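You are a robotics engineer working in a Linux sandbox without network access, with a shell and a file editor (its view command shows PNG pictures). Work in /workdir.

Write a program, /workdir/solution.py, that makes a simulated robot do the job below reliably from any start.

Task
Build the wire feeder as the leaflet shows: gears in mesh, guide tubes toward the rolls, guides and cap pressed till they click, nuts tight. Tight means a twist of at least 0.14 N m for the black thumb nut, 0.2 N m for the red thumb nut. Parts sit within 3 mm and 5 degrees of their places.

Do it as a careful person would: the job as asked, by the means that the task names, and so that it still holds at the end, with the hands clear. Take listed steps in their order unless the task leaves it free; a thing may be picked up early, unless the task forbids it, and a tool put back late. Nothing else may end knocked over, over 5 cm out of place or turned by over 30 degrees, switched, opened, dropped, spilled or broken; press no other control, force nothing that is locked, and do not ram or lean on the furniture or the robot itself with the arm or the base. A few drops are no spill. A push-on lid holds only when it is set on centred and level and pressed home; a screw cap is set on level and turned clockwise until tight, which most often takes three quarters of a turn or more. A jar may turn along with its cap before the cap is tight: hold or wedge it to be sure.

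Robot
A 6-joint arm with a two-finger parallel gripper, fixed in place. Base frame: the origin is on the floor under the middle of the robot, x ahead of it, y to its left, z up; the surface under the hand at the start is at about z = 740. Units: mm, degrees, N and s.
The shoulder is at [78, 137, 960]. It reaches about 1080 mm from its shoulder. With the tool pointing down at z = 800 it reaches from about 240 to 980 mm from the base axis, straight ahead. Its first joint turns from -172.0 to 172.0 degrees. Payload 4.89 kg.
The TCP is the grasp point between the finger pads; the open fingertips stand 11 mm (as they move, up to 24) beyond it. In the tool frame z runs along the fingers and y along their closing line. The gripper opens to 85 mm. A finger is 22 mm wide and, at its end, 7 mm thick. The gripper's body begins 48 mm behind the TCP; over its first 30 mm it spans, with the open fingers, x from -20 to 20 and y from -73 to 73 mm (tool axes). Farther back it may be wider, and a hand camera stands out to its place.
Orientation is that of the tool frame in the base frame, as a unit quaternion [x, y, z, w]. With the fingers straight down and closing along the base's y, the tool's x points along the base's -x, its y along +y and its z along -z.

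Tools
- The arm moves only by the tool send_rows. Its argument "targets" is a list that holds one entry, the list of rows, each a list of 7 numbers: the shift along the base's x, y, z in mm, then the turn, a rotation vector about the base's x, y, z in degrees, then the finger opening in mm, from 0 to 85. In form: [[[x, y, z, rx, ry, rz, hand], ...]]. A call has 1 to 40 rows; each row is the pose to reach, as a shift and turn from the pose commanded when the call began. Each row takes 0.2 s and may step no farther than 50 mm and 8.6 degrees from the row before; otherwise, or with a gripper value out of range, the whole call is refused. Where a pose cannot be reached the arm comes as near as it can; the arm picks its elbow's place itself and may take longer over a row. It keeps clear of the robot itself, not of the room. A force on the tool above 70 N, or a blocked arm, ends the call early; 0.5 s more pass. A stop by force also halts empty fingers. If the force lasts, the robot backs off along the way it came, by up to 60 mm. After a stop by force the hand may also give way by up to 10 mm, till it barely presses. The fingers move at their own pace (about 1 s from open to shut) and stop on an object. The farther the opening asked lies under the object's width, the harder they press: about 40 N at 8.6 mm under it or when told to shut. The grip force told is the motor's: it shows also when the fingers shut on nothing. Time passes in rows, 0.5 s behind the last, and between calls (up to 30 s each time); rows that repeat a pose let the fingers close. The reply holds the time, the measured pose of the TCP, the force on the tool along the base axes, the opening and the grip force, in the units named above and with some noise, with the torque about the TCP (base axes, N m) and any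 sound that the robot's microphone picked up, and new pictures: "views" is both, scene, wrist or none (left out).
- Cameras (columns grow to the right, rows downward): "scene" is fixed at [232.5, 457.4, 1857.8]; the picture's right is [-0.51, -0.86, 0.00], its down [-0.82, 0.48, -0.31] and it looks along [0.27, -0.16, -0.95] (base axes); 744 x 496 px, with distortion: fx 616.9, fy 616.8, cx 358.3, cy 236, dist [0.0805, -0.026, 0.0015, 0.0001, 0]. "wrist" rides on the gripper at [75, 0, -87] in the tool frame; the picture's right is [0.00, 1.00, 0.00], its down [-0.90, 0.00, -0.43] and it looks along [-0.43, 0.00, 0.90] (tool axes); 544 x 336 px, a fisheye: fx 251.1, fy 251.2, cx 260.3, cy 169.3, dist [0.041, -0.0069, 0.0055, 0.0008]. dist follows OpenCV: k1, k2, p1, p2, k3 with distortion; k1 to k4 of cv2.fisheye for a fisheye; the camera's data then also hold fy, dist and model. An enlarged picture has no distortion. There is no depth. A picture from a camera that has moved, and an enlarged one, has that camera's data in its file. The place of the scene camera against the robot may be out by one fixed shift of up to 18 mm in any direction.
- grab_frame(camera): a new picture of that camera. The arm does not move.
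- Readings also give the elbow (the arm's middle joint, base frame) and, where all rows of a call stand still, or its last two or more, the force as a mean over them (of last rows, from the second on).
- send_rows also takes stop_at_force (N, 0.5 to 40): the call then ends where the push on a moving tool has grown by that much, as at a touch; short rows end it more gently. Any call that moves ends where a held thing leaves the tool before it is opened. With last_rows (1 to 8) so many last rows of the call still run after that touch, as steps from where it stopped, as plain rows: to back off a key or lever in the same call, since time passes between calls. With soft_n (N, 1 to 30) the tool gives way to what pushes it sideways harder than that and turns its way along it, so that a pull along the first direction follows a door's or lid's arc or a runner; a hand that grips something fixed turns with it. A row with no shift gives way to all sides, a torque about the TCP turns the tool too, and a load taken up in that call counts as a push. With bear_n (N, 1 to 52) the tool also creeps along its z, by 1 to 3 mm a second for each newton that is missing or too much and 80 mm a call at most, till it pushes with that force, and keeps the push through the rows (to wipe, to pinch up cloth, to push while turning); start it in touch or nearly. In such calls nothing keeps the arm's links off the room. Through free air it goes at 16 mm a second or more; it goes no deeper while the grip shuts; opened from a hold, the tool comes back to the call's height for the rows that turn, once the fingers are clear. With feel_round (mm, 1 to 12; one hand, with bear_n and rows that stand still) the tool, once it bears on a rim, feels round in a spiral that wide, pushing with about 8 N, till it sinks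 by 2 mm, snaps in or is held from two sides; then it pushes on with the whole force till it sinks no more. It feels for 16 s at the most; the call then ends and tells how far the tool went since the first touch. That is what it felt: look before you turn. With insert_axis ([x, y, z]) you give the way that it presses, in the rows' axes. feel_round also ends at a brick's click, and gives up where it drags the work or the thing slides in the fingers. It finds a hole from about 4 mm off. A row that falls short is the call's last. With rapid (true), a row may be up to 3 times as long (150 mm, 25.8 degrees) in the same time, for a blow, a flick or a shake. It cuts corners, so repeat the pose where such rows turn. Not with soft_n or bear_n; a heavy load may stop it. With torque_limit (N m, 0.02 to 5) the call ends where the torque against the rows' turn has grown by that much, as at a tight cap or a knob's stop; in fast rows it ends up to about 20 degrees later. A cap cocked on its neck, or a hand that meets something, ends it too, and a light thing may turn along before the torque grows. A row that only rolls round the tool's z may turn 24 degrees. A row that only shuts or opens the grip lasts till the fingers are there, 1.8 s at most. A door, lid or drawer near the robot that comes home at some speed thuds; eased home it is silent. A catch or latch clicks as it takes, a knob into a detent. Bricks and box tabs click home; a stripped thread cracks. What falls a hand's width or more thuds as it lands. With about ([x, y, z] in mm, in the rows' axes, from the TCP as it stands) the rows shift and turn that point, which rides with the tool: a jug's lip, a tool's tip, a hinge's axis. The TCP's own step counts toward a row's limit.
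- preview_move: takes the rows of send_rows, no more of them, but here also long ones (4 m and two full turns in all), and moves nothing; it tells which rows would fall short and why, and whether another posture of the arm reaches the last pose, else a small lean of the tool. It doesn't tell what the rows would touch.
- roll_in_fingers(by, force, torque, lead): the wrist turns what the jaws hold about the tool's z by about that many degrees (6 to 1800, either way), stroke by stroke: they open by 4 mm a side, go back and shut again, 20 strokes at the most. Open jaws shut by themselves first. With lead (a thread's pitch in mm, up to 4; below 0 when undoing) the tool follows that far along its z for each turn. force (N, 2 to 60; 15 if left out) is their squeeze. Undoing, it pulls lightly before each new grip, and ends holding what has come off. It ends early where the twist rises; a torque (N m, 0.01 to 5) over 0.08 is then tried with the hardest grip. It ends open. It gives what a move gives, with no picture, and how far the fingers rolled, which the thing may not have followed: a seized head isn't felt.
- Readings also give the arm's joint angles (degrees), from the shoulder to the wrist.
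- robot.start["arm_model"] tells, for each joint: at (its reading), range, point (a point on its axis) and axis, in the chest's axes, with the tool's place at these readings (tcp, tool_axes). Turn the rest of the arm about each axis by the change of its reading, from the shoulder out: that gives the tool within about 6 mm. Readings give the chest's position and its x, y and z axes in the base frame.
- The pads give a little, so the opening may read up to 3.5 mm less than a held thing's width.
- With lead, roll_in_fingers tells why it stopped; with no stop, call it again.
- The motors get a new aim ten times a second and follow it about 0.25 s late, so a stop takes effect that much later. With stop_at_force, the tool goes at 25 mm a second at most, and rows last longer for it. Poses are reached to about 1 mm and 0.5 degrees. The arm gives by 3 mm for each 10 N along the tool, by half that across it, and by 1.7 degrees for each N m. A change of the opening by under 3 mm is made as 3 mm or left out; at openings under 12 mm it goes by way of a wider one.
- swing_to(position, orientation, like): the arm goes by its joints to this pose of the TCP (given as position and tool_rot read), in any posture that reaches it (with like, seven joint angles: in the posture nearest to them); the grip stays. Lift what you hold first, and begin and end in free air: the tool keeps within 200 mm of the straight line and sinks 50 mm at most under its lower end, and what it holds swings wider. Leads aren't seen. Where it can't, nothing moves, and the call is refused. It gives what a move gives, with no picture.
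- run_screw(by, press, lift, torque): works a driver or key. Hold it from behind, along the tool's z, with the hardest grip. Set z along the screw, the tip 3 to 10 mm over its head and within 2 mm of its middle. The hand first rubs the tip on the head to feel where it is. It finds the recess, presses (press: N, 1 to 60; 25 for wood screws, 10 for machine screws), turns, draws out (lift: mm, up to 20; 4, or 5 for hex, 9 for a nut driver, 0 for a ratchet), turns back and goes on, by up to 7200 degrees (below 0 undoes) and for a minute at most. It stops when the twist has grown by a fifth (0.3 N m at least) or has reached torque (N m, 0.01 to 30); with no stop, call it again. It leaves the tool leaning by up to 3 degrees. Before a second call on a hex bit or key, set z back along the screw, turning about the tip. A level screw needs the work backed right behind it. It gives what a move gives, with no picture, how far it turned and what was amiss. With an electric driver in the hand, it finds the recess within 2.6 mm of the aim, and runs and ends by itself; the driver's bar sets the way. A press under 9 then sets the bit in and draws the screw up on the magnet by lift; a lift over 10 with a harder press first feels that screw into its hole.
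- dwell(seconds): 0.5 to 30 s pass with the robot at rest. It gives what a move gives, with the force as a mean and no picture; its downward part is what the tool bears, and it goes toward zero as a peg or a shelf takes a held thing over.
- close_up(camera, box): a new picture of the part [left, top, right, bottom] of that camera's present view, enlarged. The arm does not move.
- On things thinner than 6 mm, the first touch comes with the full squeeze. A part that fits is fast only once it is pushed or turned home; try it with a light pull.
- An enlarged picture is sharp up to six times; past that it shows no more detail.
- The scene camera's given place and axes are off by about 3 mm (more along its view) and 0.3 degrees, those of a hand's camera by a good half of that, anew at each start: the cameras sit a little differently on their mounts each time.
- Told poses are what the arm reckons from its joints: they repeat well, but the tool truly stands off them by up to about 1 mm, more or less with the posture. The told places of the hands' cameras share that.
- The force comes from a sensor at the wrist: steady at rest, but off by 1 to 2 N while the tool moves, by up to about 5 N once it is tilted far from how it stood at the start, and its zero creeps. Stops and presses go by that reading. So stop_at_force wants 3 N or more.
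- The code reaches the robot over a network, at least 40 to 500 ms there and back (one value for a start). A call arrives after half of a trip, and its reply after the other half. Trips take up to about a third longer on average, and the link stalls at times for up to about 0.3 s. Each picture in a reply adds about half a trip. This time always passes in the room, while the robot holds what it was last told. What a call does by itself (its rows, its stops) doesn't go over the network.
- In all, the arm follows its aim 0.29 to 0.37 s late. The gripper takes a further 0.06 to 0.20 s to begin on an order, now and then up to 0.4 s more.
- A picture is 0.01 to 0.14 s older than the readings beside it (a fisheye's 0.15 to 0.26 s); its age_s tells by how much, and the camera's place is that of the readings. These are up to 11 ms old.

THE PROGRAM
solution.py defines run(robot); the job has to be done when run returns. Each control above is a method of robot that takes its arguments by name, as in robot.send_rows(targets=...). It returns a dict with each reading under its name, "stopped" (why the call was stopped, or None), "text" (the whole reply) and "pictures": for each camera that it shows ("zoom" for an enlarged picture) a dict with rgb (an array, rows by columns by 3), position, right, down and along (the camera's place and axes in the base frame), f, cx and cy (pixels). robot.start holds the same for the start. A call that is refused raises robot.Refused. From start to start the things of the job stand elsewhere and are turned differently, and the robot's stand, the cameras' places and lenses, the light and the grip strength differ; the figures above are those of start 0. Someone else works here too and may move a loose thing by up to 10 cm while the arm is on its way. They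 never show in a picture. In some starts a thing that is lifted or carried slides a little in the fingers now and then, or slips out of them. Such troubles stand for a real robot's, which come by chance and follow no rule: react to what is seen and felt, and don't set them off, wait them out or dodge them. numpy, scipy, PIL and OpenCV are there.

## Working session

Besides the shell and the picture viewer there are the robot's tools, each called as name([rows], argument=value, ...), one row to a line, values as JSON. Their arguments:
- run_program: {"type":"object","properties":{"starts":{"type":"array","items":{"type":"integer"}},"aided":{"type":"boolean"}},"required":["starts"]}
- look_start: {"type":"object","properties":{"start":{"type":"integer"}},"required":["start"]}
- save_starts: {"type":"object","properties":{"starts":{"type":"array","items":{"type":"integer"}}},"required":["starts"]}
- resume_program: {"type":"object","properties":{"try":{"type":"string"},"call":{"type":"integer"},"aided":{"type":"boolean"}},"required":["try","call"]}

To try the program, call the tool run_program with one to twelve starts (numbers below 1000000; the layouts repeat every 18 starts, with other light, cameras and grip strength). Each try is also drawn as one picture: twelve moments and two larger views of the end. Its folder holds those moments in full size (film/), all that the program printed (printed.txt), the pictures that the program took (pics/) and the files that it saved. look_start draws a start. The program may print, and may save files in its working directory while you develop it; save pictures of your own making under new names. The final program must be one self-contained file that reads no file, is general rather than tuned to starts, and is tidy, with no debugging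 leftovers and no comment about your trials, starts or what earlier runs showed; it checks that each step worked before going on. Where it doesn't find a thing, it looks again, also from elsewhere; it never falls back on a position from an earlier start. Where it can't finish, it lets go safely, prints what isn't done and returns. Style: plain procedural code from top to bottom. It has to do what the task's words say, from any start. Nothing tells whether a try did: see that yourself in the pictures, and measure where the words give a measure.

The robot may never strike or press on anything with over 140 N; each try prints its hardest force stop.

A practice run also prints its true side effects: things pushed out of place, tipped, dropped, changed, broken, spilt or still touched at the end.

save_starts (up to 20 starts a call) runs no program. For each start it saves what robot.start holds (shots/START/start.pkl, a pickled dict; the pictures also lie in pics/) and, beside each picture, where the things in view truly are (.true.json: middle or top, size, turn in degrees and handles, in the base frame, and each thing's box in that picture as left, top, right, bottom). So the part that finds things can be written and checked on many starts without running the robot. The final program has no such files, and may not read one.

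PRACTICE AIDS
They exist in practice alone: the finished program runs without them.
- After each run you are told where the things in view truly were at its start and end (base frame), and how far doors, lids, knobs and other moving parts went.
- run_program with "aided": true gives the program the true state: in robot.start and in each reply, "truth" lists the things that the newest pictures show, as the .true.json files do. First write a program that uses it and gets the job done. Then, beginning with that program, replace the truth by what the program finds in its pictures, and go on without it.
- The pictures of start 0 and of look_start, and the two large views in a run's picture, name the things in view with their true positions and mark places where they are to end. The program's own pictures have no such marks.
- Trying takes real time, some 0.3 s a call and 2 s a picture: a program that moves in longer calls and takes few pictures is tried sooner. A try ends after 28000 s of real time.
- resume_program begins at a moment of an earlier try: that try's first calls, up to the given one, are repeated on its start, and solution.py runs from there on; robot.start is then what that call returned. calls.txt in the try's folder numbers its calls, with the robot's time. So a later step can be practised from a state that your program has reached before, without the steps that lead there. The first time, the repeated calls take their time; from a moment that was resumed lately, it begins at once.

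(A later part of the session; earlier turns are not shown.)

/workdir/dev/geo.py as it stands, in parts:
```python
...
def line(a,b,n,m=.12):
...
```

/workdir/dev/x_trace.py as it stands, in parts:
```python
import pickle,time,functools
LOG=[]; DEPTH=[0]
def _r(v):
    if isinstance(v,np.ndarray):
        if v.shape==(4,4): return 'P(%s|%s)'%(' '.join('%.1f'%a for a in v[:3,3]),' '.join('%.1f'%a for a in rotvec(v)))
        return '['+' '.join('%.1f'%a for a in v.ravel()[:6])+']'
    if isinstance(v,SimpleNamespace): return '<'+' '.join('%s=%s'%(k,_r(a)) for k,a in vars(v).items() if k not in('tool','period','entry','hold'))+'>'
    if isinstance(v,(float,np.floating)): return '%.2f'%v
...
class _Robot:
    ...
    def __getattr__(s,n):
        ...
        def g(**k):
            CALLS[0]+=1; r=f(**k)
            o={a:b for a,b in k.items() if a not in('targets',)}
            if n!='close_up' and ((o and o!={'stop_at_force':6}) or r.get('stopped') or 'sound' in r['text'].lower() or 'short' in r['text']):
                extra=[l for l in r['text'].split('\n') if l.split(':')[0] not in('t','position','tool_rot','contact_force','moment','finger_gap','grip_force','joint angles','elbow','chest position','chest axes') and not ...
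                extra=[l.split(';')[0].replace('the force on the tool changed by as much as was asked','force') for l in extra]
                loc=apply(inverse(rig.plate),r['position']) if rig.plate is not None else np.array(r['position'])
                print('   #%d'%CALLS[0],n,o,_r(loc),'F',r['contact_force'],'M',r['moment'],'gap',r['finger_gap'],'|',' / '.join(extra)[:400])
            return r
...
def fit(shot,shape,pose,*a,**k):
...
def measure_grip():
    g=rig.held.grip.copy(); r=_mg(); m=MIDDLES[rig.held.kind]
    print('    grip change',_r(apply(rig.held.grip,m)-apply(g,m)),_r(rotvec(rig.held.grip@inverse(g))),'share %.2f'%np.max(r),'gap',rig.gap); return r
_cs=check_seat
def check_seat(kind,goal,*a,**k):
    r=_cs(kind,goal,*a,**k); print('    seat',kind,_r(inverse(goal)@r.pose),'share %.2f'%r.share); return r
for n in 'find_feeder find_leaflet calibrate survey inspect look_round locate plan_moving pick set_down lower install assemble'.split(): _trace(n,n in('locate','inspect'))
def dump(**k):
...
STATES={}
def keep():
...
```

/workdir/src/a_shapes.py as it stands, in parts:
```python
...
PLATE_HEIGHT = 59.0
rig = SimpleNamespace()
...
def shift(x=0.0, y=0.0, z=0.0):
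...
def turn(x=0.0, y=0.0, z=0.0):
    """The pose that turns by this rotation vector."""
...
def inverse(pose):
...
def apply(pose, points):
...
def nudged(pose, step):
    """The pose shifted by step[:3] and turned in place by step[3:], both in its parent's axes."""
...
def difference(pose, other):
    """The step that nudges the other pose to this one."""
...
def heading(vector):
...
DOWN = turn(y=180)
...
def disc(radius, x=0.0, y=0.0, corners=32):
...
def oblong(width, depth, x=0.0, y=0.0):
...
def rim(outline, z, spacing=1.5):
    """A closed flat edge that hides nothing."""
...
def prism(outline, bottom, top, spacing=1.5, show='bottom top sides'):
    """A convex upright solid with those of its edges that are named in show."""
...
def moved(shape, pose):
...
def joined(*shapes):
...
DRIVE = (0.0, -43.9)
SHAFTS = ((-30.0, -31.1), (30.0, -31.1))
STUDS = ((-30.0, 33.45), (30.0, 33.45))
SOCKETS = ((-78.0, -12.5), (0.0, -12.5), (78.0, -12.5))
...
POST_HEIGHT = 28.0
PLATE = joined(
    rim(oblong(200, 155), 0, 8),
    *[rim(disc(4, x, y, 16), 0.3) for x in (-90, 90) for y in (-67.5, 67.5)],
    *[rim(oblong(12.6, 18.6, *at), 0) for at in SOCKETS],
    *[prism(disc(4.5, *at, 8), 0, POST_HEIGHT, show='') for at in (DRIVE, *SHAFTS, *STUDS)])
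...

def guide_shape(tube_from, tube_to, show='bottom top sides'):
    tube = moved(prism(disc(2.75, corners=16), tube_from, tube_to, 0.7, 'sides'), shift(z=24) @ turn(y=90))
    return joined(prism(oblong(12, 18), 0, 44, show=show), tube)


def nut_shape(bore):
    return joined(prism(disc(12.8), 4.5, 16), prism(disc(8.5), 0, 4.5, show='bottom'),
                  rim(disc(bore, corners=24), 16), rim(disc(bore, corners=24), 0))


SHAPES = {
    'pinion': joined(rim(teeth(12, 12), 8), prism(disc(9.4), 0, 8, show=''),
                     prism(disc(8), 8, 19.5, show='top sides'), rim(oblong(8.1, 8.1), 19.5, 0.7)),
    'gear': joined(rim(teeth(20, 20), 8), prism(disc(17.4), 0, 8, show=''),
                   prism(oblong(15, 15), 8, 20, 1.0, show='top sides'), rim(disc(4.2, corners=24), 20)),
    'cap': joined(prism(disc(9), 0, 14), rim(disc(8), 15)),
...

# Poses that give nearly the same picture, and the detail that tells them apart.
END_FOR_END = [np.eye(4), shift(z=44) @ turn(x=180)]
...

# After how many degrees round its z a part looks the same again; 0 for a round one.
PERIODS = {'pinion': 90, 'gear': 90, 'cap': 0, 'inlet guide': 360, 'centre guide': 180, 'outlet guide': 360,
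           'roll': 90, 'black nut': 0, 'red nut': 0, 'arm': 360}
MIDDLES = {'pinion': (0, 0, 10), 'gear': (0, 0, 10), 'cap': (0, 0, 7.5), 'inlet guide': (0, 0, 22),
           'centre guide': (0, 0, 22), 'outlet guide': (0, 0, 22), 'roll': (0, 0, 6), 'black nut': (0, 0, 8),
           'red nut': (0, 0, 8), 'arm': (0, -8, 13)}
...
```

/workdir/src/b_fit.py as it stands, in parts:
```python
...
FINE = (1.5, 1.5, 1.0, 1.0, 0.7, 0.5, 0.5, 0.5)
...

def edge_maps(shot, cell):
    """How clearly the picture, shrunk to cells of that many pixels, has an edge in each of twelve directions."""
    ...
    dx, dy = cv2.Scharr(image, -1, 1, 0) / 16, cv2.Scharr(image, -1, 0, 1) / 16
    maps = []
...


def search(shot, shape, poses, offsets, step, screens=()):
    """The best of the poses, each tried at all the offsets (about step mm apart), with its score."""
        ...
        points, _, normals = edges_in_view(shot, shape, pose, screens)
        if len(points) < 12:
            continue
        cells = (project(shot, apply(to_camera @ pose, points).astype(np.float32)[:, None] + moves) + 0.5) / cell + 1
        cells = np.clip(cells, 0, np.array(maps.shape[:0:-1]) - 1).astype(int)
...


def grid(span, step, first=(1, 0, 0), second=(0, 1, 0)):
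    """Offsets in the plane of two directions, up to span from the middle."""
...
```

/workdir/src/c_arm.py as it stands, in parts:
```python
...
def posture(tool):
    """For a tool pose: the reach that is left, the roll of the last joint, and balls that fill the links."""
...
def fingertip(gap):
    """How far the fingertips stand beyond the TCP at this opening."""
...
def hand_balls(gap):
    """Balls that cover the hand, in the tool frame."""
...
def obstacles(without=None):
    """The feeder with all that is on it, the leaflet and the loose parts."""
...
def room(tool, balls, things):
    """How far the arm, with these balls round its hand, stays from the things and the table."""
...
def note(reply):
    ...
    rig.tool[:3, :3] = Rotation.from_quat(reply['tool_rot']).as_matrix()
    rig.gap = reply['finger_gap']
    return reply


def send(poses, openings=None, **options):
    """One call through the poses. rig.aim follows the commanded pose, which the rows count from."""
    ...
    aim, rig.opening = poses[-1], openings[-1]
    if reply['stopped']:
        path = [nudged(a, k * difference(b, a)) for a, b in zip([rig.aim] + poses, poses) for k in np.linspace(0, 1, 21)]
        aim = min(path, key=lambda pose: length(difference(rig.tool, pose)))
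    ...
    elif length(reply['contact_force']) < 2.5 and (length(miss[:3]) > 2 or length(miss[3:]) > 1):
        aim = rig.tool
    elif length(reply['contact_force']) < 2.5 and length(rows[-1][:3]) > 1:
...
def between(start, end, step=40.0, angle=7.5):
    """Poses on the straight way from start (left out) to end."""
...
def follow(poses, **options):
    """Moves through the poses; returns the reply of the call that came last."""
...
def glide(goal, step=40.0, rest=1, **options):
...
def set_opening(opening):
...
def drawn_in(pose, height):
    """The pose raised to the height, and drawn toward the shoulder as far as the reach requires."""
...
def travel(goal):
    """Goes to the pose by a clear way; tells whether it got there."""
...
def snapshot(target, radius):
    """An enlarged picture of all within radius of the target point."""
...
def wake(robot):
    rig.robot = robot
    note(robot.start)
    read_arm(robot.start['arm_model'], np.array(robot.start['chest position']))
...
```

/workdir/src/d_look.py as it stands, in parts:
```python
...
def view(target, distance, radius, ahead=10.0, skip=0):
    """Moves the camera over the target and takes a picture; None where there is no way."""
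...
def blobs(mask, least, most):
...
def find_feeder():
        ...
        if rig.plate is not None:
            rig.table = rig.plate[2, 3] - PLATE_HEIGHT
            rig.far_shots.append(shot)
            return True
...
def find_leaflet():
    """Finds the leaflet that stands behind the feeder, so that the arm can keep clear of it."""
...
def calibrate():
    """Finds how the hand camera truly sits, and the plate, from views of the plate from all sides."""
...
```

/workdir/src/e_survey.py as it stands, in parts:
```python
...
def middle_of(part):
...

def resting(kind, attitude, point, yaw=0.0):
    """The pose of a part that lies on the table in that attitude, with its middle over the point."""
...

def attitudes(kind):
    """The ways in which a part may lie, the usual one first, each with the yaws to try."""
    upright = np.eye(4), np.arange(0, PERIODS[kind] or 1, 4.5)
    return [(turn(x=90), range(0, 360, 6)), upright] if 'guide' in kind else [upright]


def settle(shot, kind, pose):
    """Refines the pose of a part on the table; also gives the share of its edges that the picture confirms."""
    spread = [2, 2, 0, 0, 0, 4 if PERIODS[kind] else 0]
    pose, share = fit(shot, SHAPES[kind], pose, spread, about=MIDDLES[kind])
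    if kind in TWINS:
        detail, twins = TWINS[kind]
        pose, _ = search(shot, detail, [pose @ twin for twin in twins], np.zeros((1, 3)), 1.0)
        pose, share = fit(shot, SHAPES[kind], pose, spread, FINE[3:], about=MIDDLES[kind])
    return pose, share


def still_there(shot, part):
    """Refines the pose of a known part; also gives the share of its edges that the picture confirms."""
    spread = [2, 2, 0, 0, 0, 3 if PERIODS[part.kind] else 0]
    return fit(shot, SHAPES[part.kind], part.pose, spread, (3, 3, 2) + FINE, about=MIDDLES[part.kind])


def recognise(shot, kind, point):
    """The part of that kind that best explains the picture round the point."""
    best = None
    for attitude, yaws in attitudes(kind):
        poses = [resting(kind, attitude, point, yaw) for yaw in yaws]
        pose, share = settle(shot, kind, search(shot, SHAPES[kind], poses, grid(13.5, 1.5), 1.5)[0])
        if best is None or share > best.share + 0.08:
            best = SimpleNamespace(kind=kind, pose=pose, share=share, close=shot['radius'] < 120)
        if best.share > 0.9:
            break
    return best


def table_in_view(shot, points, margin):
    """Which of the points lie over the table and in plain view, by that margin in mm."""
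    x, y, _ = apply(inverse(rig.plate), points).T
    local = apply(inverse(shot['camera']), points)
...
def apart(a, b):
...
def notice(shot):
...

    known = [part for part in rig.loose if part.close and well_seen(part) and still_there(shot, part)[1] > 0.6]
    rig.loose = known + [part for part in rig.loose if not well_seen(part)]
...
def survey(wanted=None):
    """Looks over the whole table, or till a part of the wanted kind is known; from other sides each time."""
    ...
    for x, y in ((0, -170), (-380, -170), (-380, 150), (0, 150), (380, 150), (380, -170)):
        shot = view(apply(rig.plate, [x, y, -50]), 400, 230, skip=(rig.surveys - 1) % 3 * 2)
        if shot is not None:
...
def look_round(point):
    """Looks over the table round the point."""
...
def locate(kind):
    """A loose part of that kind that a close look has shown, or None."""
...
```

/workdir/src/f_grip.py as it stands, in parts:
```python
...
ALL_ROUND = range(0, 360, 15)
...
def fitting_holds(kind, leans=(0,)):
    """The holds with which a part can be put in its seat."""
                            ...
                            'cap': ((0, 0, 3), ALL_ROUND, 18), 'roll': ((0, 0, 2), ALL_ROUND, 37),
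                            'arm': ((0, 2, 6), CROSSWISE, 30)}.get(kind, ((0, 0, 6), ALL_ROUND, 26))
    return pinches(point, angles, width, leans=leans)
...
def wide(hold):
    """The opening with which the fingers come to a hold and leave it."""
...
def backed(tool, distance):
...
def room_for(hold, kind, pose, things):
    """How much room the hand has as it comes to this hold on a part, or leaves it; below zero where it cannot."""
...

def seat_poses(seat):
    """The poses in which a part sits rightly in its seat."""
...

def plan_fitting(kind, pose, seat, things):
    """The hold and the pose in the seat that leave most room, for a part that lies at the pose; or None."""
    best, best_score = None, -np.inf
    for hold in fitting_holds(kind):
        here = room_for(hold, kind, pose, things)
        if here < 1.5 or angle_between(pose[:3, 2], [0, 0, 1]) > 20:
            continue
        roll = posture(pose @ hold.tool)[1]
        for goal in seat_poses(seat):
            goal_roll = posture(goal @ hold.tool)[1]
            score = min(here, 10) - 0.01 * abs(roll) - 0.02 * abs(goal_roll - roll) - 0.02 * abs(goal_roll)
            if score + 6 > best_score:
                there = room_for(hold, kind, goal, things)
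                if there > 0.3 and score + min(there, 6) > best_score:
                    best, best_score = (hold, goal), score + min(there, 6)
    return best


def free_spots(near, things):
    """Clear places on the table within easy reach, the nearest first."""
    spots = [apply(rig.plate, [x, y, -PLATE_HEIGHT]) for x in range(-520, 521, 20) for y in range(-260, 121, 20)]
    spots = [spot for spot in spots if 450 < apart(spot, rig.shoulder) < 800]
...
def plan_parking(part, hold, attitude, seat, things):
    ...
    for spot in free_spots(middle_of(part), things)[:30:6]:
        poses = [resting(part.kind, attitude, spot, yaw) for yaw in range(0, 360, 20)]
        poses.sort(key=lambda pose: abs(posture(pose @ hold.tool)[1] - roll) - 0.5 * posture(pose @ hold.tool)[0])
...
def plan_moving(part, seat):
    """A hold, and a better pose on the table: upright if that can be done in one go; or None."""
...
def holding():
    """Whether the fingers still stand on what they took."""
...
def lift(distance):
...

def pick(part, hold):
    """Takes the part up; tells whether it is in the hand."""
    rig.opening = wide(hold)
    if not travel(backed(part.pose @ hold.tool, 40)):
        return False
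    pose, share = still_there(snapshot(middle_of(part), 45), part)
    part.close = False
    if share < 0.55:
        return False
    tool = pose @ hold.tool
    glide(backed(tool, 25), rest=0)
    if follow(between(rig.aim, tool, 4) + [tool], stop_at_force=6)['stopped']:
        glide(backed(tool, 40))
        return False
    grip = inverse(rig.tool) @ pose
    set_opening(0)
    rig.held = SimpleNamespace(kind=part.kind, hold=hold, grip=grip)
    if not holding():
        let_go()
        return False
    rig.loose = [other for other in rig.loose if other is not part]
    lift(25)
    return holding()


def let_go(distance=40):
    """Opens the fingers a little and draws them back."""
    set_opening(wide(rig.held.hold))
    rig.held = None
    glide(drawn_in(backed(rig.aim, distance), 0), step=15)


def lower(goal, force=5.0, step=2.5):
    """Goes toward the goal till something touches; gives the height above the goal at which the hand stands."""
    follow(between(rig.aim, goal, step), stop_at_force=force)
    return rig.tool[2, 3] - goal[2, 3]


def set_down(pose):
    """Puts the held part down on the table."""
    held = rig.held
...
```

```bash
cd /workdir && grep -n "stroke [0-3] \|^\[" runs/020_start4/printed.txt | head; python3 - <<'E'
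s=open('src/a_shapes.py').read()
old=s[s.index("def guide_shape"):s.index("def nut_shape")]
new='''def tube(start, end):
    return moved(prism(disc(2.75, corners=16), start, end, 1.0, 'sides'), shift(z=24) @ turn(y=90))


def guide_shape(tube_from, tube_to):
    return joined(prism(oblong(12, 18), 0, 44, 1.0, 'bottom top'), prism(oblong(12, 18), 0, 44, 2.5, 'sides'),
                  tube(tube_from, tube_to))


def guide_twins(tube_from, tube_to):
    details = [prism(oblong(12, 18), 0, 44, 0.7, 'bottom top'),
               joined(prism(oblong(12, 18), 0, 44, show=''), tube(tube_from, tube_to))]
    return details, [np.eye(4), shift(z=44) @ turn(x=180), shift(z=48) @ turn(x=180)]


'''
s=s.replace(old,new)
old=s[s.index("# Poses that give nearly"):s.index("# After how many degrees")]
new='''# The details that tell apart those poses of a part that give nearly the same picture, and these poses.
TWINS = {
    'pinion': ([rim(oblong(8.1, 8.1), 19.5, 0.7)], [turn(z=angle) for angle in range(0, 90, 30)]),
    'gear': ([prism(oblong(15, 15), 8, 20, 1.0)], [turn(z=angle) for angle in range(0, 90, 18)]),
    'inlet guide': guide_twins(6, 27),
    'centre guide': guide_twins(-10, 10),
    'outlet guide': guide_twins(6, 27),
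}

'''
s=s.replace(old,new)
open('src/a_shapes.py','w').write(s)

s=open('src/b_fit.py').read()
s=s.replace("def edge_maps(shot, cell):",'''def agreement(shot, shape, pose):
    """The share of the shape's edge points that lie on an edge of the picture."""
    return fit(shot, shape, pose, [0.01, 0, 0, 0, 0, 0], (0.7,))[1]


def edge_maps(shot, cell):''')
s=s.replace("        if len(points) < 12:\n            continue\n        cells","        if len(points) < 12:\n            continue\n        cells")
open('src/b_fit.py','w').write(s)

s=open('src/e_survey.py').read()
old=s[s.index("def attitudes"):s.index("def table_in_view")]
new='''def attitudes(kind):
    """The ways in which a part may lie, the usual one first, each as the orientations to try."""
    upright = [turn(z=yaw) for yaw in np.arange(0, PERIODS[kind] or 1, 4.5)]
    if 'guide' in kind:
        return [[turn(z=yaw) @ turn(x=side) for yaw in range(0, 360, 6) for side in (90, -90)], upright]
    return [upright]


def refit(shot, kind, pose, reaches=(3, 3, 2) + FINE):
    """Refines the pose of a part that rests on a level face; also gives the share of its edges that are confirmed."""
    spread = [2, 2, 0, 0, 0, 4 if PERIODS[kind] or abs(pose[2, 2]) < 0.99 else 0]
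    return fit(shot, SHAPES[kind], pose, spread, reaches, about=MIDDLES[kind])


def best_twin(shot, kind, pose):
    """The pose, or one that looks much the same, whichever the telling details favour."""
    details, twins = TWINS.get(kind, ([], [np.eye(4)]))
    poses = [refit(shot, kind, resting(kind, pose @ twin), FINE[2:])[0] for twin in twins]
    return max(poses, key=lambda pose: sum(agreement(shot, detail, pose) for detail in details))


def recognise(shot, kind, point):
    """The part of that kind that best explains the picture round the point."""
    best = None
    for orientations in attitudes(kind):
        poses = [resting(kind, orientation, point) for orientation in orientations]
        pose, _ = search(shot, SHAPES[kind], poses, grid(13.5, 1.5), 1.5)
        pose, share = refit(shot, kind, pose, FINE)
        if kind in TWINS and share > 0.4:
            pose, share = refit(shot, kind, best_twin(shot, kind, pose), FINE[-2:])
        if best is None or share > best.share + 0.08:
            best = SimpleNamespace(kind=kind, pose=pose, share=share, close=shot['radius'] < 120)
        if best.share > 0.9:
            break
    return best


'''
s=s.replace(old,new)
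old=s[s.index("def resting"):s.index("def attitudes")]
new='''def resting(kind, pose, point=None):
    """The pose, brought down on the table; with a point, so that the part's middle lies over it."""
    lowest = min(apply(pose, SHAPES[kind]['edges'][:, :3])[:, 2].min(), pose[2, 3])
    aside = (0, 0) if point is None else (point - apply(pose, MIDDLES[kind]))[:2]
    return shift(*aside, rig.table - lowest) @ pose


'''
s=s.replace(old,new)
s=s.replace("still_there(shot, part)[1] > 0.6]","refit(shot, part.kind, part.pose)[1] > 0.6]")
s=s.replace("apply(inverse(rig.plate), points).T","apply(inverse(rig.bench), points).T").replace("view(apply(rig.plate, [x, y, -50]), 400","view(apply(rig.bench, [x, y, -50]), 400")
open('src/e_survey.py','w').write(s)

s=open('src/d_look.py').read()
s=s.replace('''    rig.table = rig.plate[2, 3] - PLATE_HEIGHT
    return share > 0.6''','''    rig.table, rig.bench = rig.plate[2, 3] - PLATE_HEIGHT, rig.plate.copy()
    return share > 0.6''')
open('src/d_look.py','w').write(s)

s=open('src/c_arm.py').read()
s=s.replace("    rig.gap = reply['finger_gap']\n","    rig.gap = reply['finger_gap']\n    rig.clicks += any(line.startswith('heard') and ('snap' in line or 'click' in line) for line in reply['text'].splitlines())\n")
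s=s.replace("    rig.robot = robot\n","    rig.robot, rig.clicks = robot, 0\n")
s=s.replace('''    if reply['stopped']:
        path =''','''    if reply['stopped'] and 'torque_limit' in options:
        aim = nudged(aim, difference(rig.tool, aim))
    elif reply['stopped']:
        path =''').replace("aim = nudged(aim, difference(rig.tool, aim))","aim = rig.tool")
open('src/c_arm.py','w').write(s)

s=open('src/f_grip.py').read()
s=s.replace("((0, 0, 6), ALL_ROUND, 26)","((0, 0, 8), ALL_ROUND, 26)")
old=s[s.index("def seat_poses"):s.index("def free_spots")]
new='''def plan_fitting(kind, pose, seat, things):
    """The hold, and the pose on the plate, that leave most room for a part that lies at the pose; or None."""
    best, best_score = None, -np.inf
    for hold in fitting_holds(kind):
        here = room_for(hold, kind, pose, things)
        if here < 1.5 or pose[2, 2] < 0.9:
            continue
        roll = posture(pose @ hold.tool)[1]
        for goal in [seat.pose @ turn(z=angle) for angle in range(0, 360, seat.period)]:
            goal_roll = posture(rig.plate @ goal @ hold.tool)[1]
            score = min(here, 10) - 0.01 * abs(roll) - 0.02 * abs(goal_roll - roll) - 0.02 * abs(goal_roll)
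            if score + 6 > best_score:
                there = room_for(hold, kind, rig.plate @ goal, things)
                if there > 0.3 and score + min(there, 6) > best_score:
                    best, best_score = (hold, goal), score + min(there, 6)
    return best


'''
s=s.replace(old,new)
s=s.replace("apply(rig.plate, [x, y, -PLATE_HEIGHT]) for x in range(-520","apply(rig.bench, [x, y, -PLATE_HEIGHT]) for x in range(-520")
s=s.replace("resting(part.kind, attitude, spot, yaw)","resting(part.kind, turn(z=yaw) @ attitude, spot)")
old=s[s.index("def pick("):]
new='''def pick(part, hold):
    """Takes the part up after a last look at it; tells whether it is in the hand."""
    rig.opening = wide(hold)
    part.close = False
    if not travel(backed(part.pose @ hold.tool, 40)):
        return False
    shot = snapshot(middle_of(part), 45)
    pose, share = refit(shot, part.kind, part.pose)
    if 'guide' in part.kind and pose[2, 2] > 0.9 and best_twin(shot, part.kind, pose)[2, 2] < 0:
        part.pose, part.close = resting(part.kind, pose @ turn(x=180), middle_of(part)), True
        return False
    if share < 0.55:
        return False
    tool = pose @ hold.tool
    if follow(between(rig.aim, tool, 5) + [tool], stop_at_force=6)['stopped']:
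        glide(backed(tool, 40))
        return False
    rig.held = SimpleNamespace(kind=part.kind, hold=hold, grip=inverse(rig.tool) @ pose)
    set_opening(0)
    if not holding():
        let_go()
        return False
    rig.loose = [other for other in rig.loose if other is not part]
    lift(32)
    return holding()


def measure_grip():
    """Finds how the part now lies in the fingers, where it may have slid; tells whether the picture confirms it."""
    held = rig.held
    shape, middle = SHAPES[held.kind], MIDDLES[held.kind]
    shot = snapshot(apply(rig.tool @ held.grip, middle), 42)
    axes, expected = shot['tool'], shot['tool'] @ held.grip
    spin = 2 if PERIODS[held.kind] else 0
    slides = np.array([(0, y, z) for y in (-0.7, 0, 0.7) for z in np.arange(-1.4, 9, 0.7)]) @ axes[:3, :3].T
    pose, _ = search(shot, shape, [expected], slides, 0.7)
    pose, share = fit(shot, shape, pose, [0.05, 1, 2, 0, 0, spin], axes=axes, about=middle)
    if share < 0.7:
        pivot = shift(*apply(axes, [0, 0, fingertip(rig.gap) - 4]))
        tilted = [pivot @ turn(*angle * axes[:3, 1]) @ inverse(pivot) @ expected for angle in range(-30, 31, 3)]
        other, _ = search(shot, shape, tilted, slides, 0.7)
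        other, other_share = fit(shot, shape, other, [0.5, 1, 2, 1, 4, spin], axes=axes, about=middle)
        if other_share > share + 0.15:
            pose, share = other, other_share
    if share > 0.5:
        held.grip = inverse(axes) @ pose
    return share > 0.5


def let_go(distance=40):
    """Opens the fingers a little and draws them back."""
    set_opening(wide(rig.held.hold))
    rig.held = None
    glide(drawn_in(backed(rig.aim, distance), 0), step=15)


def lower(goal, force=5.0, step=2.5):
    """Goes toward the goal till something touches."""
    return follow(between(rig.aim, goal, step), stop_at_force=force)


def set_down(pose):
    """Puts the held part down on the table in this pose."""
    held = rig.held
    if not travel(shift(z=32) @ pose @ inverse(held.grip)) or not holding():
        return False
    measure_grip()
    tool = pose @ inverse(held.grip)
    if not lower(shift(z=7) @ tool, step=5)['stopped']:
        lower(shift(z=-2) @ tool, 4.0, 1.5)
    if not holding():
        return False
    let_go()
    rig.loose.append(SimpleNamespace(kind=held.kind, pose=pose, share=1.0, close=True))
    return True
'''
s=s.replace(old,new)
open('src/f_grip.py','w').write(s)
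E
cat > src/g_seat.py <<'E'


# ---------------------------------------------------------------- putting parts in their seats

MESH_YAW = 8.04
THREAD_START = 27.3
THREADS = {'black nut': (1.0, 0.14), 'red nut': (1.25, 0.2)}  # pitch, and the twist that counts as tight


def seat_for(kind, at, height, yaw=0.0, period=15, entry=POST_HEIGHT):
    """A seat: its pose on the plate, its symmetry, and the height at which the part's foot meets it."""
    return SimpleNamespace(kind=kind, pose=shift(*at, height) @ turn(z=yaw), period=period, entry=entry)


def leaflet_steps():
    return [seat_for('pinion', DRIVE, 1.5, period=90),
            seat_for('gear', SHAFTS[0], 1.5, MESH_YAW, 18), seat_for('gear', SHAFTS[1], 1.5, -MESH_YAW, 18),
            seat_for('cap', DRIVE, 21),
            seat_for('inlet guide', SOCKETS[0], -8, 0, 360, 0), seat_for('centre guide', SOCKETS[1], -8, 0, 180, 0),
            seat_for('outlet guide', SOCKETS[2], -8, 180, 360, 0),
            *[seat_for('roll', at, 9.5, period=90) for at in SHAFTS],
            *[seat_for('black nut', at, 21.5) for at in SHAFTS],
            *[seat_for('arm', at, 0, period=360) for at in STUDS],
            *[seat_for('red nut', at, 21.5) for at in STUDS]]


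def screens(without=None):
    """The solids that may hide a seat: the plate, the parts on it and the part in the hand."""
    shapes = [moved(SHAPES[part.kind], part.pose) for part in rig.fitted if part is not without]
    if rig.held is not None:
        shapes.append(moved(SHAPES[rig.held.kind], rig.tool @ rig.held.grip))
    return joined(moved(prism(oblong(200, 155), -PLATE_HEIGHT, -1.5, show=''), rig.plate), *shapes)['solids']


def follow_plate():
    """Measures the plate afresh, since the feeder may have crept; tells whether it is still about there."""
    shot = snapshot(rig.plate[:3, 3], 125)
    pose, share = fit(shot, PLATE, rig.plate, [1, 1, 0, 0, 0, 0.5], (3, 2) + FINE, screens())
    if share > 0.5:
        for part in rig.fitted:
            part.pose = pose @ inverse(rig.plate) @ part.pose
        rig.plate = pose
    return share > 0.5


def check_seat(kind, goal):
    """The part as a picture shows it at this pose on the plate."""
    pose = rig.plate @ goal
    shot = snapshot(apply(pose, MIDDLES[kind]), 50)
    pose, _ = search(shot, SHAPES[kind], [pose], np.outer(np.arange(-2.1, 10, 0.7), [0, 0, 1]), 0.7, screens())
    spread = [0.1, 0.1, 3, 0, 0, 3 if PERIODS[kind] else 0]
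    pose, share = fit(shot, SHAPES[kind], pose, spread, FINE, screens(), rig.plate)
    return SimpleNamespace(kind=kind, pose=pose, share=share)


def height_held():
    """How high the foot of the held part stands over the plate."""
    return (inverse(rig.plate) @ rig.tool @ rig.held.grip)[2, 3]


def turned(tool, angle, axis):
    """The tool pose, turned round the upright through the origin of axis."""
    pivot = shift(*axis[:3, 3])
    return pivot @ turn(z=angle) @ inverse(pivot) @ tool


def ease_in(seat, goal, depth):
    """Lowers the held part till its foot is within depth of the goal; feels for the way where it catches."""
    tool = rig.plate @ goal @ inverse(rig.held.grip)
    lower(shift(z=-2) @ tool)
    for remedy in ('wiggle', 'feel', 'wiggle'):
        if not holding() or height_held() < goal[2, 3] + depth:
            break
        if remedy == 'feel':
            send([rig.aim] * 5, bear_n=10, feel_round=2.5)
        else:
            swing = 6 if seat.kind in ('pinion', 'gear', 'roll') else 2
            send([turned(rig.aim, swing * np.sin(k * np.pi / 6), rig.plate @ goal) for k in range(13)], bear_n=7)
    return holding() and height_held() < goal[2, 3] + depth


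def press_from_above(seat):
    """Pushes a part home with the tips of the shut fingers."""
    top = apply(rig.plate @ seat.pose, [0, 0, 2 * MIDDLES[seat.kind][2]])
    tool = rig.aim.copy()
    tool[:3, 3] = top + [0, 0, fingertip(0)]
    set_opening(0)
    glide(shift(z=14) @ tool)
    lower(shift(z=-2) @ tool)
    send([rig.aim] * 16, bear_n=38)
    glide(shift(z=50) @ tool, step=15)


def stroke_range(tool_at):
    """The widest range of yaws through which the open fingers can turn round a nut."""
    balls, things = hand_balls(32), obstacles()
    yaws = posture(tool_at(0))[1] - np.arange(-160, 161, 4)
    clear = np.array([[room(tool_at(yaw), balls, things) > 0.5 for yaw in yaws]])
    runs = blobs(clear, 1, len(yaws)) or [~clear]
    return yaws[max(runs, key=np.sum)[0]][[0, -1]]


def tighten(seat):
    """Screws the held nut down clockwise, stroke by stroke, till it twice withstands well over its tight twist."""
    pitch, tight = THREADS[seat.kind]
    axis = rig.plate @ shift(*seat.pose[:2, 3])
    off_middle, height, snug, proofs = rig.held.grip[1, 3], THREAD_START, False, 0

    def tool_at(yaw, sunk=0.0):
        foot = max(height - sunk * pitch / 360, seat.pose[2, 3])
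        return axis @ shift(z=foot + 11.5) @ turn(z=yaw) @ DOWN @ shift(0, -off_middle, -fingertip(26))

    start = rig.aim.copy()
    first = [shift(z=-1 - angle * pitch / 360) @ turned(start, -angle, axis) for angle in range(0, 91, 10)]
    send(first, torque_limit=0.1)
    height -= pitch / 4
    for _ in range(60):
        begin, end = stroke_range(lambda yaw: tool_at(yaw, 320))
        now = begin + posture(tool_at(begin))[1] - posture(rig.tool)[1]
        back = [rig.aim] + [tool_at(yaw) for yaw in np.linspace(now, begin, int(abs(begin - now) / 22) + 2)]
        send(back + [tool_at(begin)] * 2, [32] * (len(back) + 1) + [0])
        if not holding():
            return False
        near_home = height < seat.pose[2, 3] + 1.5
        sweep, step = (min(begin - end, 40), 2) if snug else (begin - end, 8 if near_home else 20)
        angles = np.linspace(0, sweep, int(np.ceil(sweep / step)) + 1)[1:]
        roll = posture(rig.tool)[1]
        reply = send([tool_at(begin - angle, angle) for angle in angles], torque_limit=1.9 * tight if snug else 0.08)
        height -= (posture(rig.tool)[1] - roll) * pitch / 360
        proofs += snug and bool(reply['stopped'] or reply['moment'][2] > 1.4 * tight)
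        snug = bool(reply['stopped']) or reply['moment'][2] > 0.06
        if proofs == 2:
            return True
    return False


def install(seat, goal):
    """Carries the held part to its seat, puts it in and checks it; tells whether it sits there."""
    held = rig.held
    rise = seat.entry - seat.pose[2, 3]
    if seat.kind in THREADS:
        begin, _ = stroke_range(lambda yaw: rig.plate @ shift(*seat.pose[:2, 3], THREAD_START - 1) @ turn(z=yaw) @ DOWN
                                @ shift(z=-8 - fingertip(26)))
        goal = seat.pose @ turn(z=begin - heading((held.hold.tool @ inverse(DOWN))[:3, 0]))
    if not (travel(shift(z=rise + 14) @ rig.plate @ goal @ inverse(held.grip)) and holding()):
        return False
    if not (follow_plate() and measure_grip()):
        return False
    glide(shift(z=rise + 4) @ rig.plate @ goal @ inverse(held.grip))
    clicks = rig.clicks
    pressed = seat.kind == 'cap' or 'guide' in seat.kind
    if seat.kind in THREADS:
        lower(shift(z=rise - 3) @ rig.plate @ goal @ inverse(held.grip), 4.0, 1.5)
        done = holding() and tighten(seat)
    else:
        done = ease_in(seat, goal, 4 if pressed else 2.5)
    if not done:
        glide(shift(z=rise + 14) @ rig.aim, step=5, stop_at_force=15)
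        return False
    if pressed:
        send([rig.aim] * 14, bear_n=26)
    let_go()
    if pressed and rig.clicks == clicks:
        press_from_above(seat)
    part = check_seat(seat.kind, goal)
    rig.fitted.append(part)
    return True


def assemble(seat):
    """Fetches a part and puts it in the seat; tells whether that worked."""
    if seat.kind == 'roll':
        gear = min(rig.fitted, key=lambda part: apart(part.pose[:3, 3], (rig.plate @ seat.pose)[:3, 3]))
        seat.pose = shift(*seat.pose[:3, 3]) @ turn(z=heading((inverse(rig.plate) @ gear.pose)[:3, 0]))
    for _ in range(10):
        part = locate(seat.kind)
        if part is None:
            return False
        plan = plan_fitting(part.kind, part.pose, seat, obstacles(without=part))
        if plan is None:
            plan = plan_moving(part, seat)
            if plan is None:
                return False
            if pick(part, plan[0]):
                set_down(plan[1])
        elif pick(part, plan[0]) and install(seat, plan[1]):
            return True
        if holding():
            set_down(part.pose)
        if rig.held is not None and not holding():
            point = apply(rig.tool @ rig.held.grip, MIDDLES[rig.held.kind])
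            rig.held = None
            lift(50)
            look_round(point)
        if rig.held is not None:
            return False
    return False
E
python3 - <<'E'
s=open('/workdir/dev/x_trace.py').read()
s=s.replace("LOG=[]; DEPTH=[0]","LOG=[]; DEPTH=[0]\nimport builtins\n_F=[]\ndef print(*a,**k):\n    if not _F: _F.append(open('trace.txt','w'))\n    builtins.print(*a,file=_F[0],flush=True,**k)")
s=s.replace("'share %.2f'%np.max(r),'gap',rig.gap)","'shares',' '.join('%.2f'%f[3] for f in LOG[-1]['fits']),'gap',rig.gap,'N',rig.reply['grip_force'],'' if r else 'BAD')")
s=s.replace("_r(inverse(goal)@r.pose)","_r(inverse(rig.plate@goal)@r.pose)")
s=s.replace("set_down lower install assemble","set_down ease_in press_from_above tighten install assemble")
s=s.replace("((o and o!={'stop_at_force':6}) or r.get('stopped')","((o and list(o)!=['stop_at_force'] and o!={'torque_limit':0.08}) or r.get('stopped') or 'heard' in r['text']")
s+='''
_fp=follow_plate
def follow_plate():
    p=rig.plate.copy(); r=_fp(); print('    plate',_r(inverse(p)@rig.plate),'share %.2f'%LOG[-1]['fits'][-1][3]); return r
'''
open('/workdir/dev/x_trace.py','w').write(s)
E
cat > dev/x_main.py <<'E'
def run(robot):
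    wake(_Robot(robot)); done=0
    try:
        if find_feeder() and find_leaflet() and calibrate():
            print(_r(rig.plate),_r(rig.mount_error))
            survey(); print([(p.kind,round(p.share,2)) for p in rig.loose])
            for seat in leaflet_steps():
                keep()
                if not assemble(seat): break
                done+=1
            keep()
    finally: dump(); builtins.print('done',done,list(STATES))
E
python3 dev/build.py dev/x_trace.py dev/x_main.py
```

```text
7:[-30.9 -31.0 27.3] roll -152
9:[-30.7 -31.4 26.3] roll 148
11:stroke 0 320 320 z 25.57 m0 0.03
13:stroke 1 104 104 z 25.28 m0 -0.02
15:stroke 2 104 104 z 25.00 m0 -0.01
17:stroke 3 104 104 z 24.71 m0 0.01
63:[249]
```

run_program(starts=[15,4])

```text
start 15: the program ran to its end; ended at 378 s after 205 calls; force stops 0; side effects: none; picture: runs/022_start15/film.png
truly, at the start (base frame, mm): black pinion middle [410.0, 467.0, 750.0], turned -67.0 degrees; cream gear middle [697.0, 421.0, 750.0], turned -169.0 degrees; steel feed roll middle [747.0, 136.0, 746.0], turned -160.0 degrees; green pressure arm middle [682.0, -149.0, 753.0], turned 114.0 degrees; cream gear middle [621.0, 533.0, 750.0], turned 48.0 degrees; steel feed roll middle [492.0, 285.0, 746.0], turned 24.0 degrees; green pressure arm middle [700.0, -45.0, 753.0], turned 69.0 degrees; black thumb nut middle [579.0, 18.0, 748.0], turned -131.0 degrees; red thumb nut middle [481.0, 61.0, 748.0], turned -168.0 degrees; black thumb nut middle [647.0, 33.0, 748.0], turned 150.0 degrees; red thumb nut middle [480.0, -179.0, 748.0], turned 176.0 degrees; white inlet guide middle [760.0, 352.0, 749.0], turned 66.0 degrees; blue centre guide middle [591.0, 606.0, 749.0], turned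 165.0 degrees; brass outlet guide middle [792.0, 419.0, 749.0], turned 91.0 degrees; yellow shaft cap middle [540.0, 361.0, 747.0], turned 148.0 degrees
truly, at the end (base frame, mm): black pinion middle [580.0, 215.0, 810.0], turned -90.0 degrees; cream gear middle [593.0, 245.0, 810.0], turned -136.0 degrees; steel feed roll middle [747.0, 136.0, 746.0], turned -160.0 degrees; green pressure arm middle [682.0, -149.0, 753.0], turned 114.0 degrees; steel feed roll middle [492.0, 285.0, 746.0], turned 24.0 degrees; green pressure arm middle [700.0, -45.0, 753.0], turned 69.0 degrees; black thumb nut middle [579.0, 18.0, 748.0], turned -131.0 degrees; red thumb nut middle [481.0, 61.0, 748.0], turned -168.0 degrees; black thumb nut middle [647.0, 33.0, 748.0], turned 150.0 degrees; red thumb nut middle [480.0, -179.0, 748.0], turned 176.0 degrees; white inlet guide middle [689.0, 405.0, 749.0], turned 66.0 degrees; blue centre guide middle [591.0, 606.0, 749.0], turned 165.0 degrees; brass outlet guide middle [792.0, 419.0, 749.0], turned 91.0 degrees; wire feeder body middle [624.0, 192.0, 783.0], turned -90.0 degrees; leaflet middle [907.0, 150.0, 873.0], turned -90.0 degrees
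done 4 [31, 46, 61, 76, 93, 205]

start 4: the program ran to its end; ended at 468 s after 228 calls; force stops 0; side effects: none; picture: runs/022_start4/film.png
truly, at the start (base frame, mm): black pinion middle [857.0, 245.0, 750.0], turned 176.0 degrees; cream gear middle [571.0, -84.0, 750.0], turned -52.0 degrees; steel feed roll middle [672.0, -393.0, 746.0], turned -56.0 degrees; green pressure arm middle [684.0, -496.0, 753.0], turned -140.0 degrees; cream gear middle [613.0, 340.0, 750.0], turned 33.0 degrees; steel feed roll middle [783.0, -302.0, 746.0], turned -149.0 degrees; green pressure arm middle [505.0, -186.0, 753.0], turned 169.0 degrees; black thumb nut middle [697.0, -313.0, 748.0], turned 71.0 degrees; red thumb nut middle [899.0, -288.0, 748.0], turned 143.0 degrees; black thumb nut middle [836.0, -364.0, 748.0], turned -131.0 degrees; red thumb nut middle [768.0, -464.0, 748.0], turned 178.0 degrees; white inlet guide middle [789.0, 130.0, 749.0], turned 165.0 degrees; blue centre guide middle [542.0, 103.0, 749.0], turned 101.0 degrees; brass outlet guide middle [738.0, 194.0, 749.0], turned 87.0 degrees; yellow shaft cap middle [577.0, -10.0, 747.0], turned 6.0 degrees; wire feeder body middle [725.0, -108.0, 783.0], turned -90.0 degrees
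truly, at the end (base frame, mm): black pinion middle [680.0, -85.0, 810.0], turned 90.0 degrees; cream gear middle [693.0, -55.0, 810.0], turned -46.0 degrees; green pressure arm middle [684.0, -496.0, 753.0], turned -140.0 degrees; cream gear middle [693.0, -115.0, 810.0], turned -44.0 degrees; steel feed roll middle [783.0, -302.0, 746.0], turned -149.0 degrees; green pressure arm middle [505.0, -186.0, 753.0], turned 169.0 degrees; black thumb nut middle [697.0, -313.0, 748.0], turned 71.0 degrees; red thumb nut middle [899.0, -288.0, 748.0], turned 143.0 degrees; black thumb nut middle [836.0, -364.0, 748.0], turned -131.0 degrees; red thumb nut middle [768.0, -464.0, 748.0], turned 178.0 degrees; white inlet guide middle [712.0, -18.0, 812.0], turned -91.0 degrees; blue centre guide middle [712.0, -85.0, 812.0], turned -90.0 degrees; brass outlet guide middle [744.0, 213.0, 757.0], turned 83.0 degrees; yellow shaft cap middle [680.0, -85.0, 827.0], turned -9.0 degrees; wire feeder body middle [724.0, -108.0, 783.0], turned -90.0 degrees
done 6 [33, 50, 65, 80, 94, 124, 152, 228]
```

```bash
cd /workdir && ls && wc -l src/*.py dev/*.py && ls runs | tail -5
```

```text
dev
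pics
runs
shots
solution.py
src
start0
   244 src/a_shapes.py
   153 src/b_fit.py
   323 src/c_arm.py
   103 src/d_look.py
   157 src/e_survey.py
   205 src/f_grip.py
   197 src/g_seat.py
    34 dev/ba.py
    34 dev/ba14.py
    49 dev/base.py
     5 dev/build.py
    57 dev/geo.py
    47 dev/lib.py
    14 dev/mont.py
     5 dev/resume.py
    20 dev/show.py
    16 dev/t1.py
    43 dev/t2.py
    22 dev/t3.py
    20 dev/t4.py
     9 dev/t5.py
     9 dev/t6.py
     5 dev/v1.py
    14 dev/x2.py
    12 dev/x_main.py
     8 dev/x_r1.py
    16 dev/x_r2.py
    50 dev/x_r3.py
    14 dev/x_r4.py
     2 dev/x_state.py
    20 dev/x_survey.py
    81 dev/x_trace.py
  1988 total
019_start4
020_start4
021_start4
022_start15
022_start4
```

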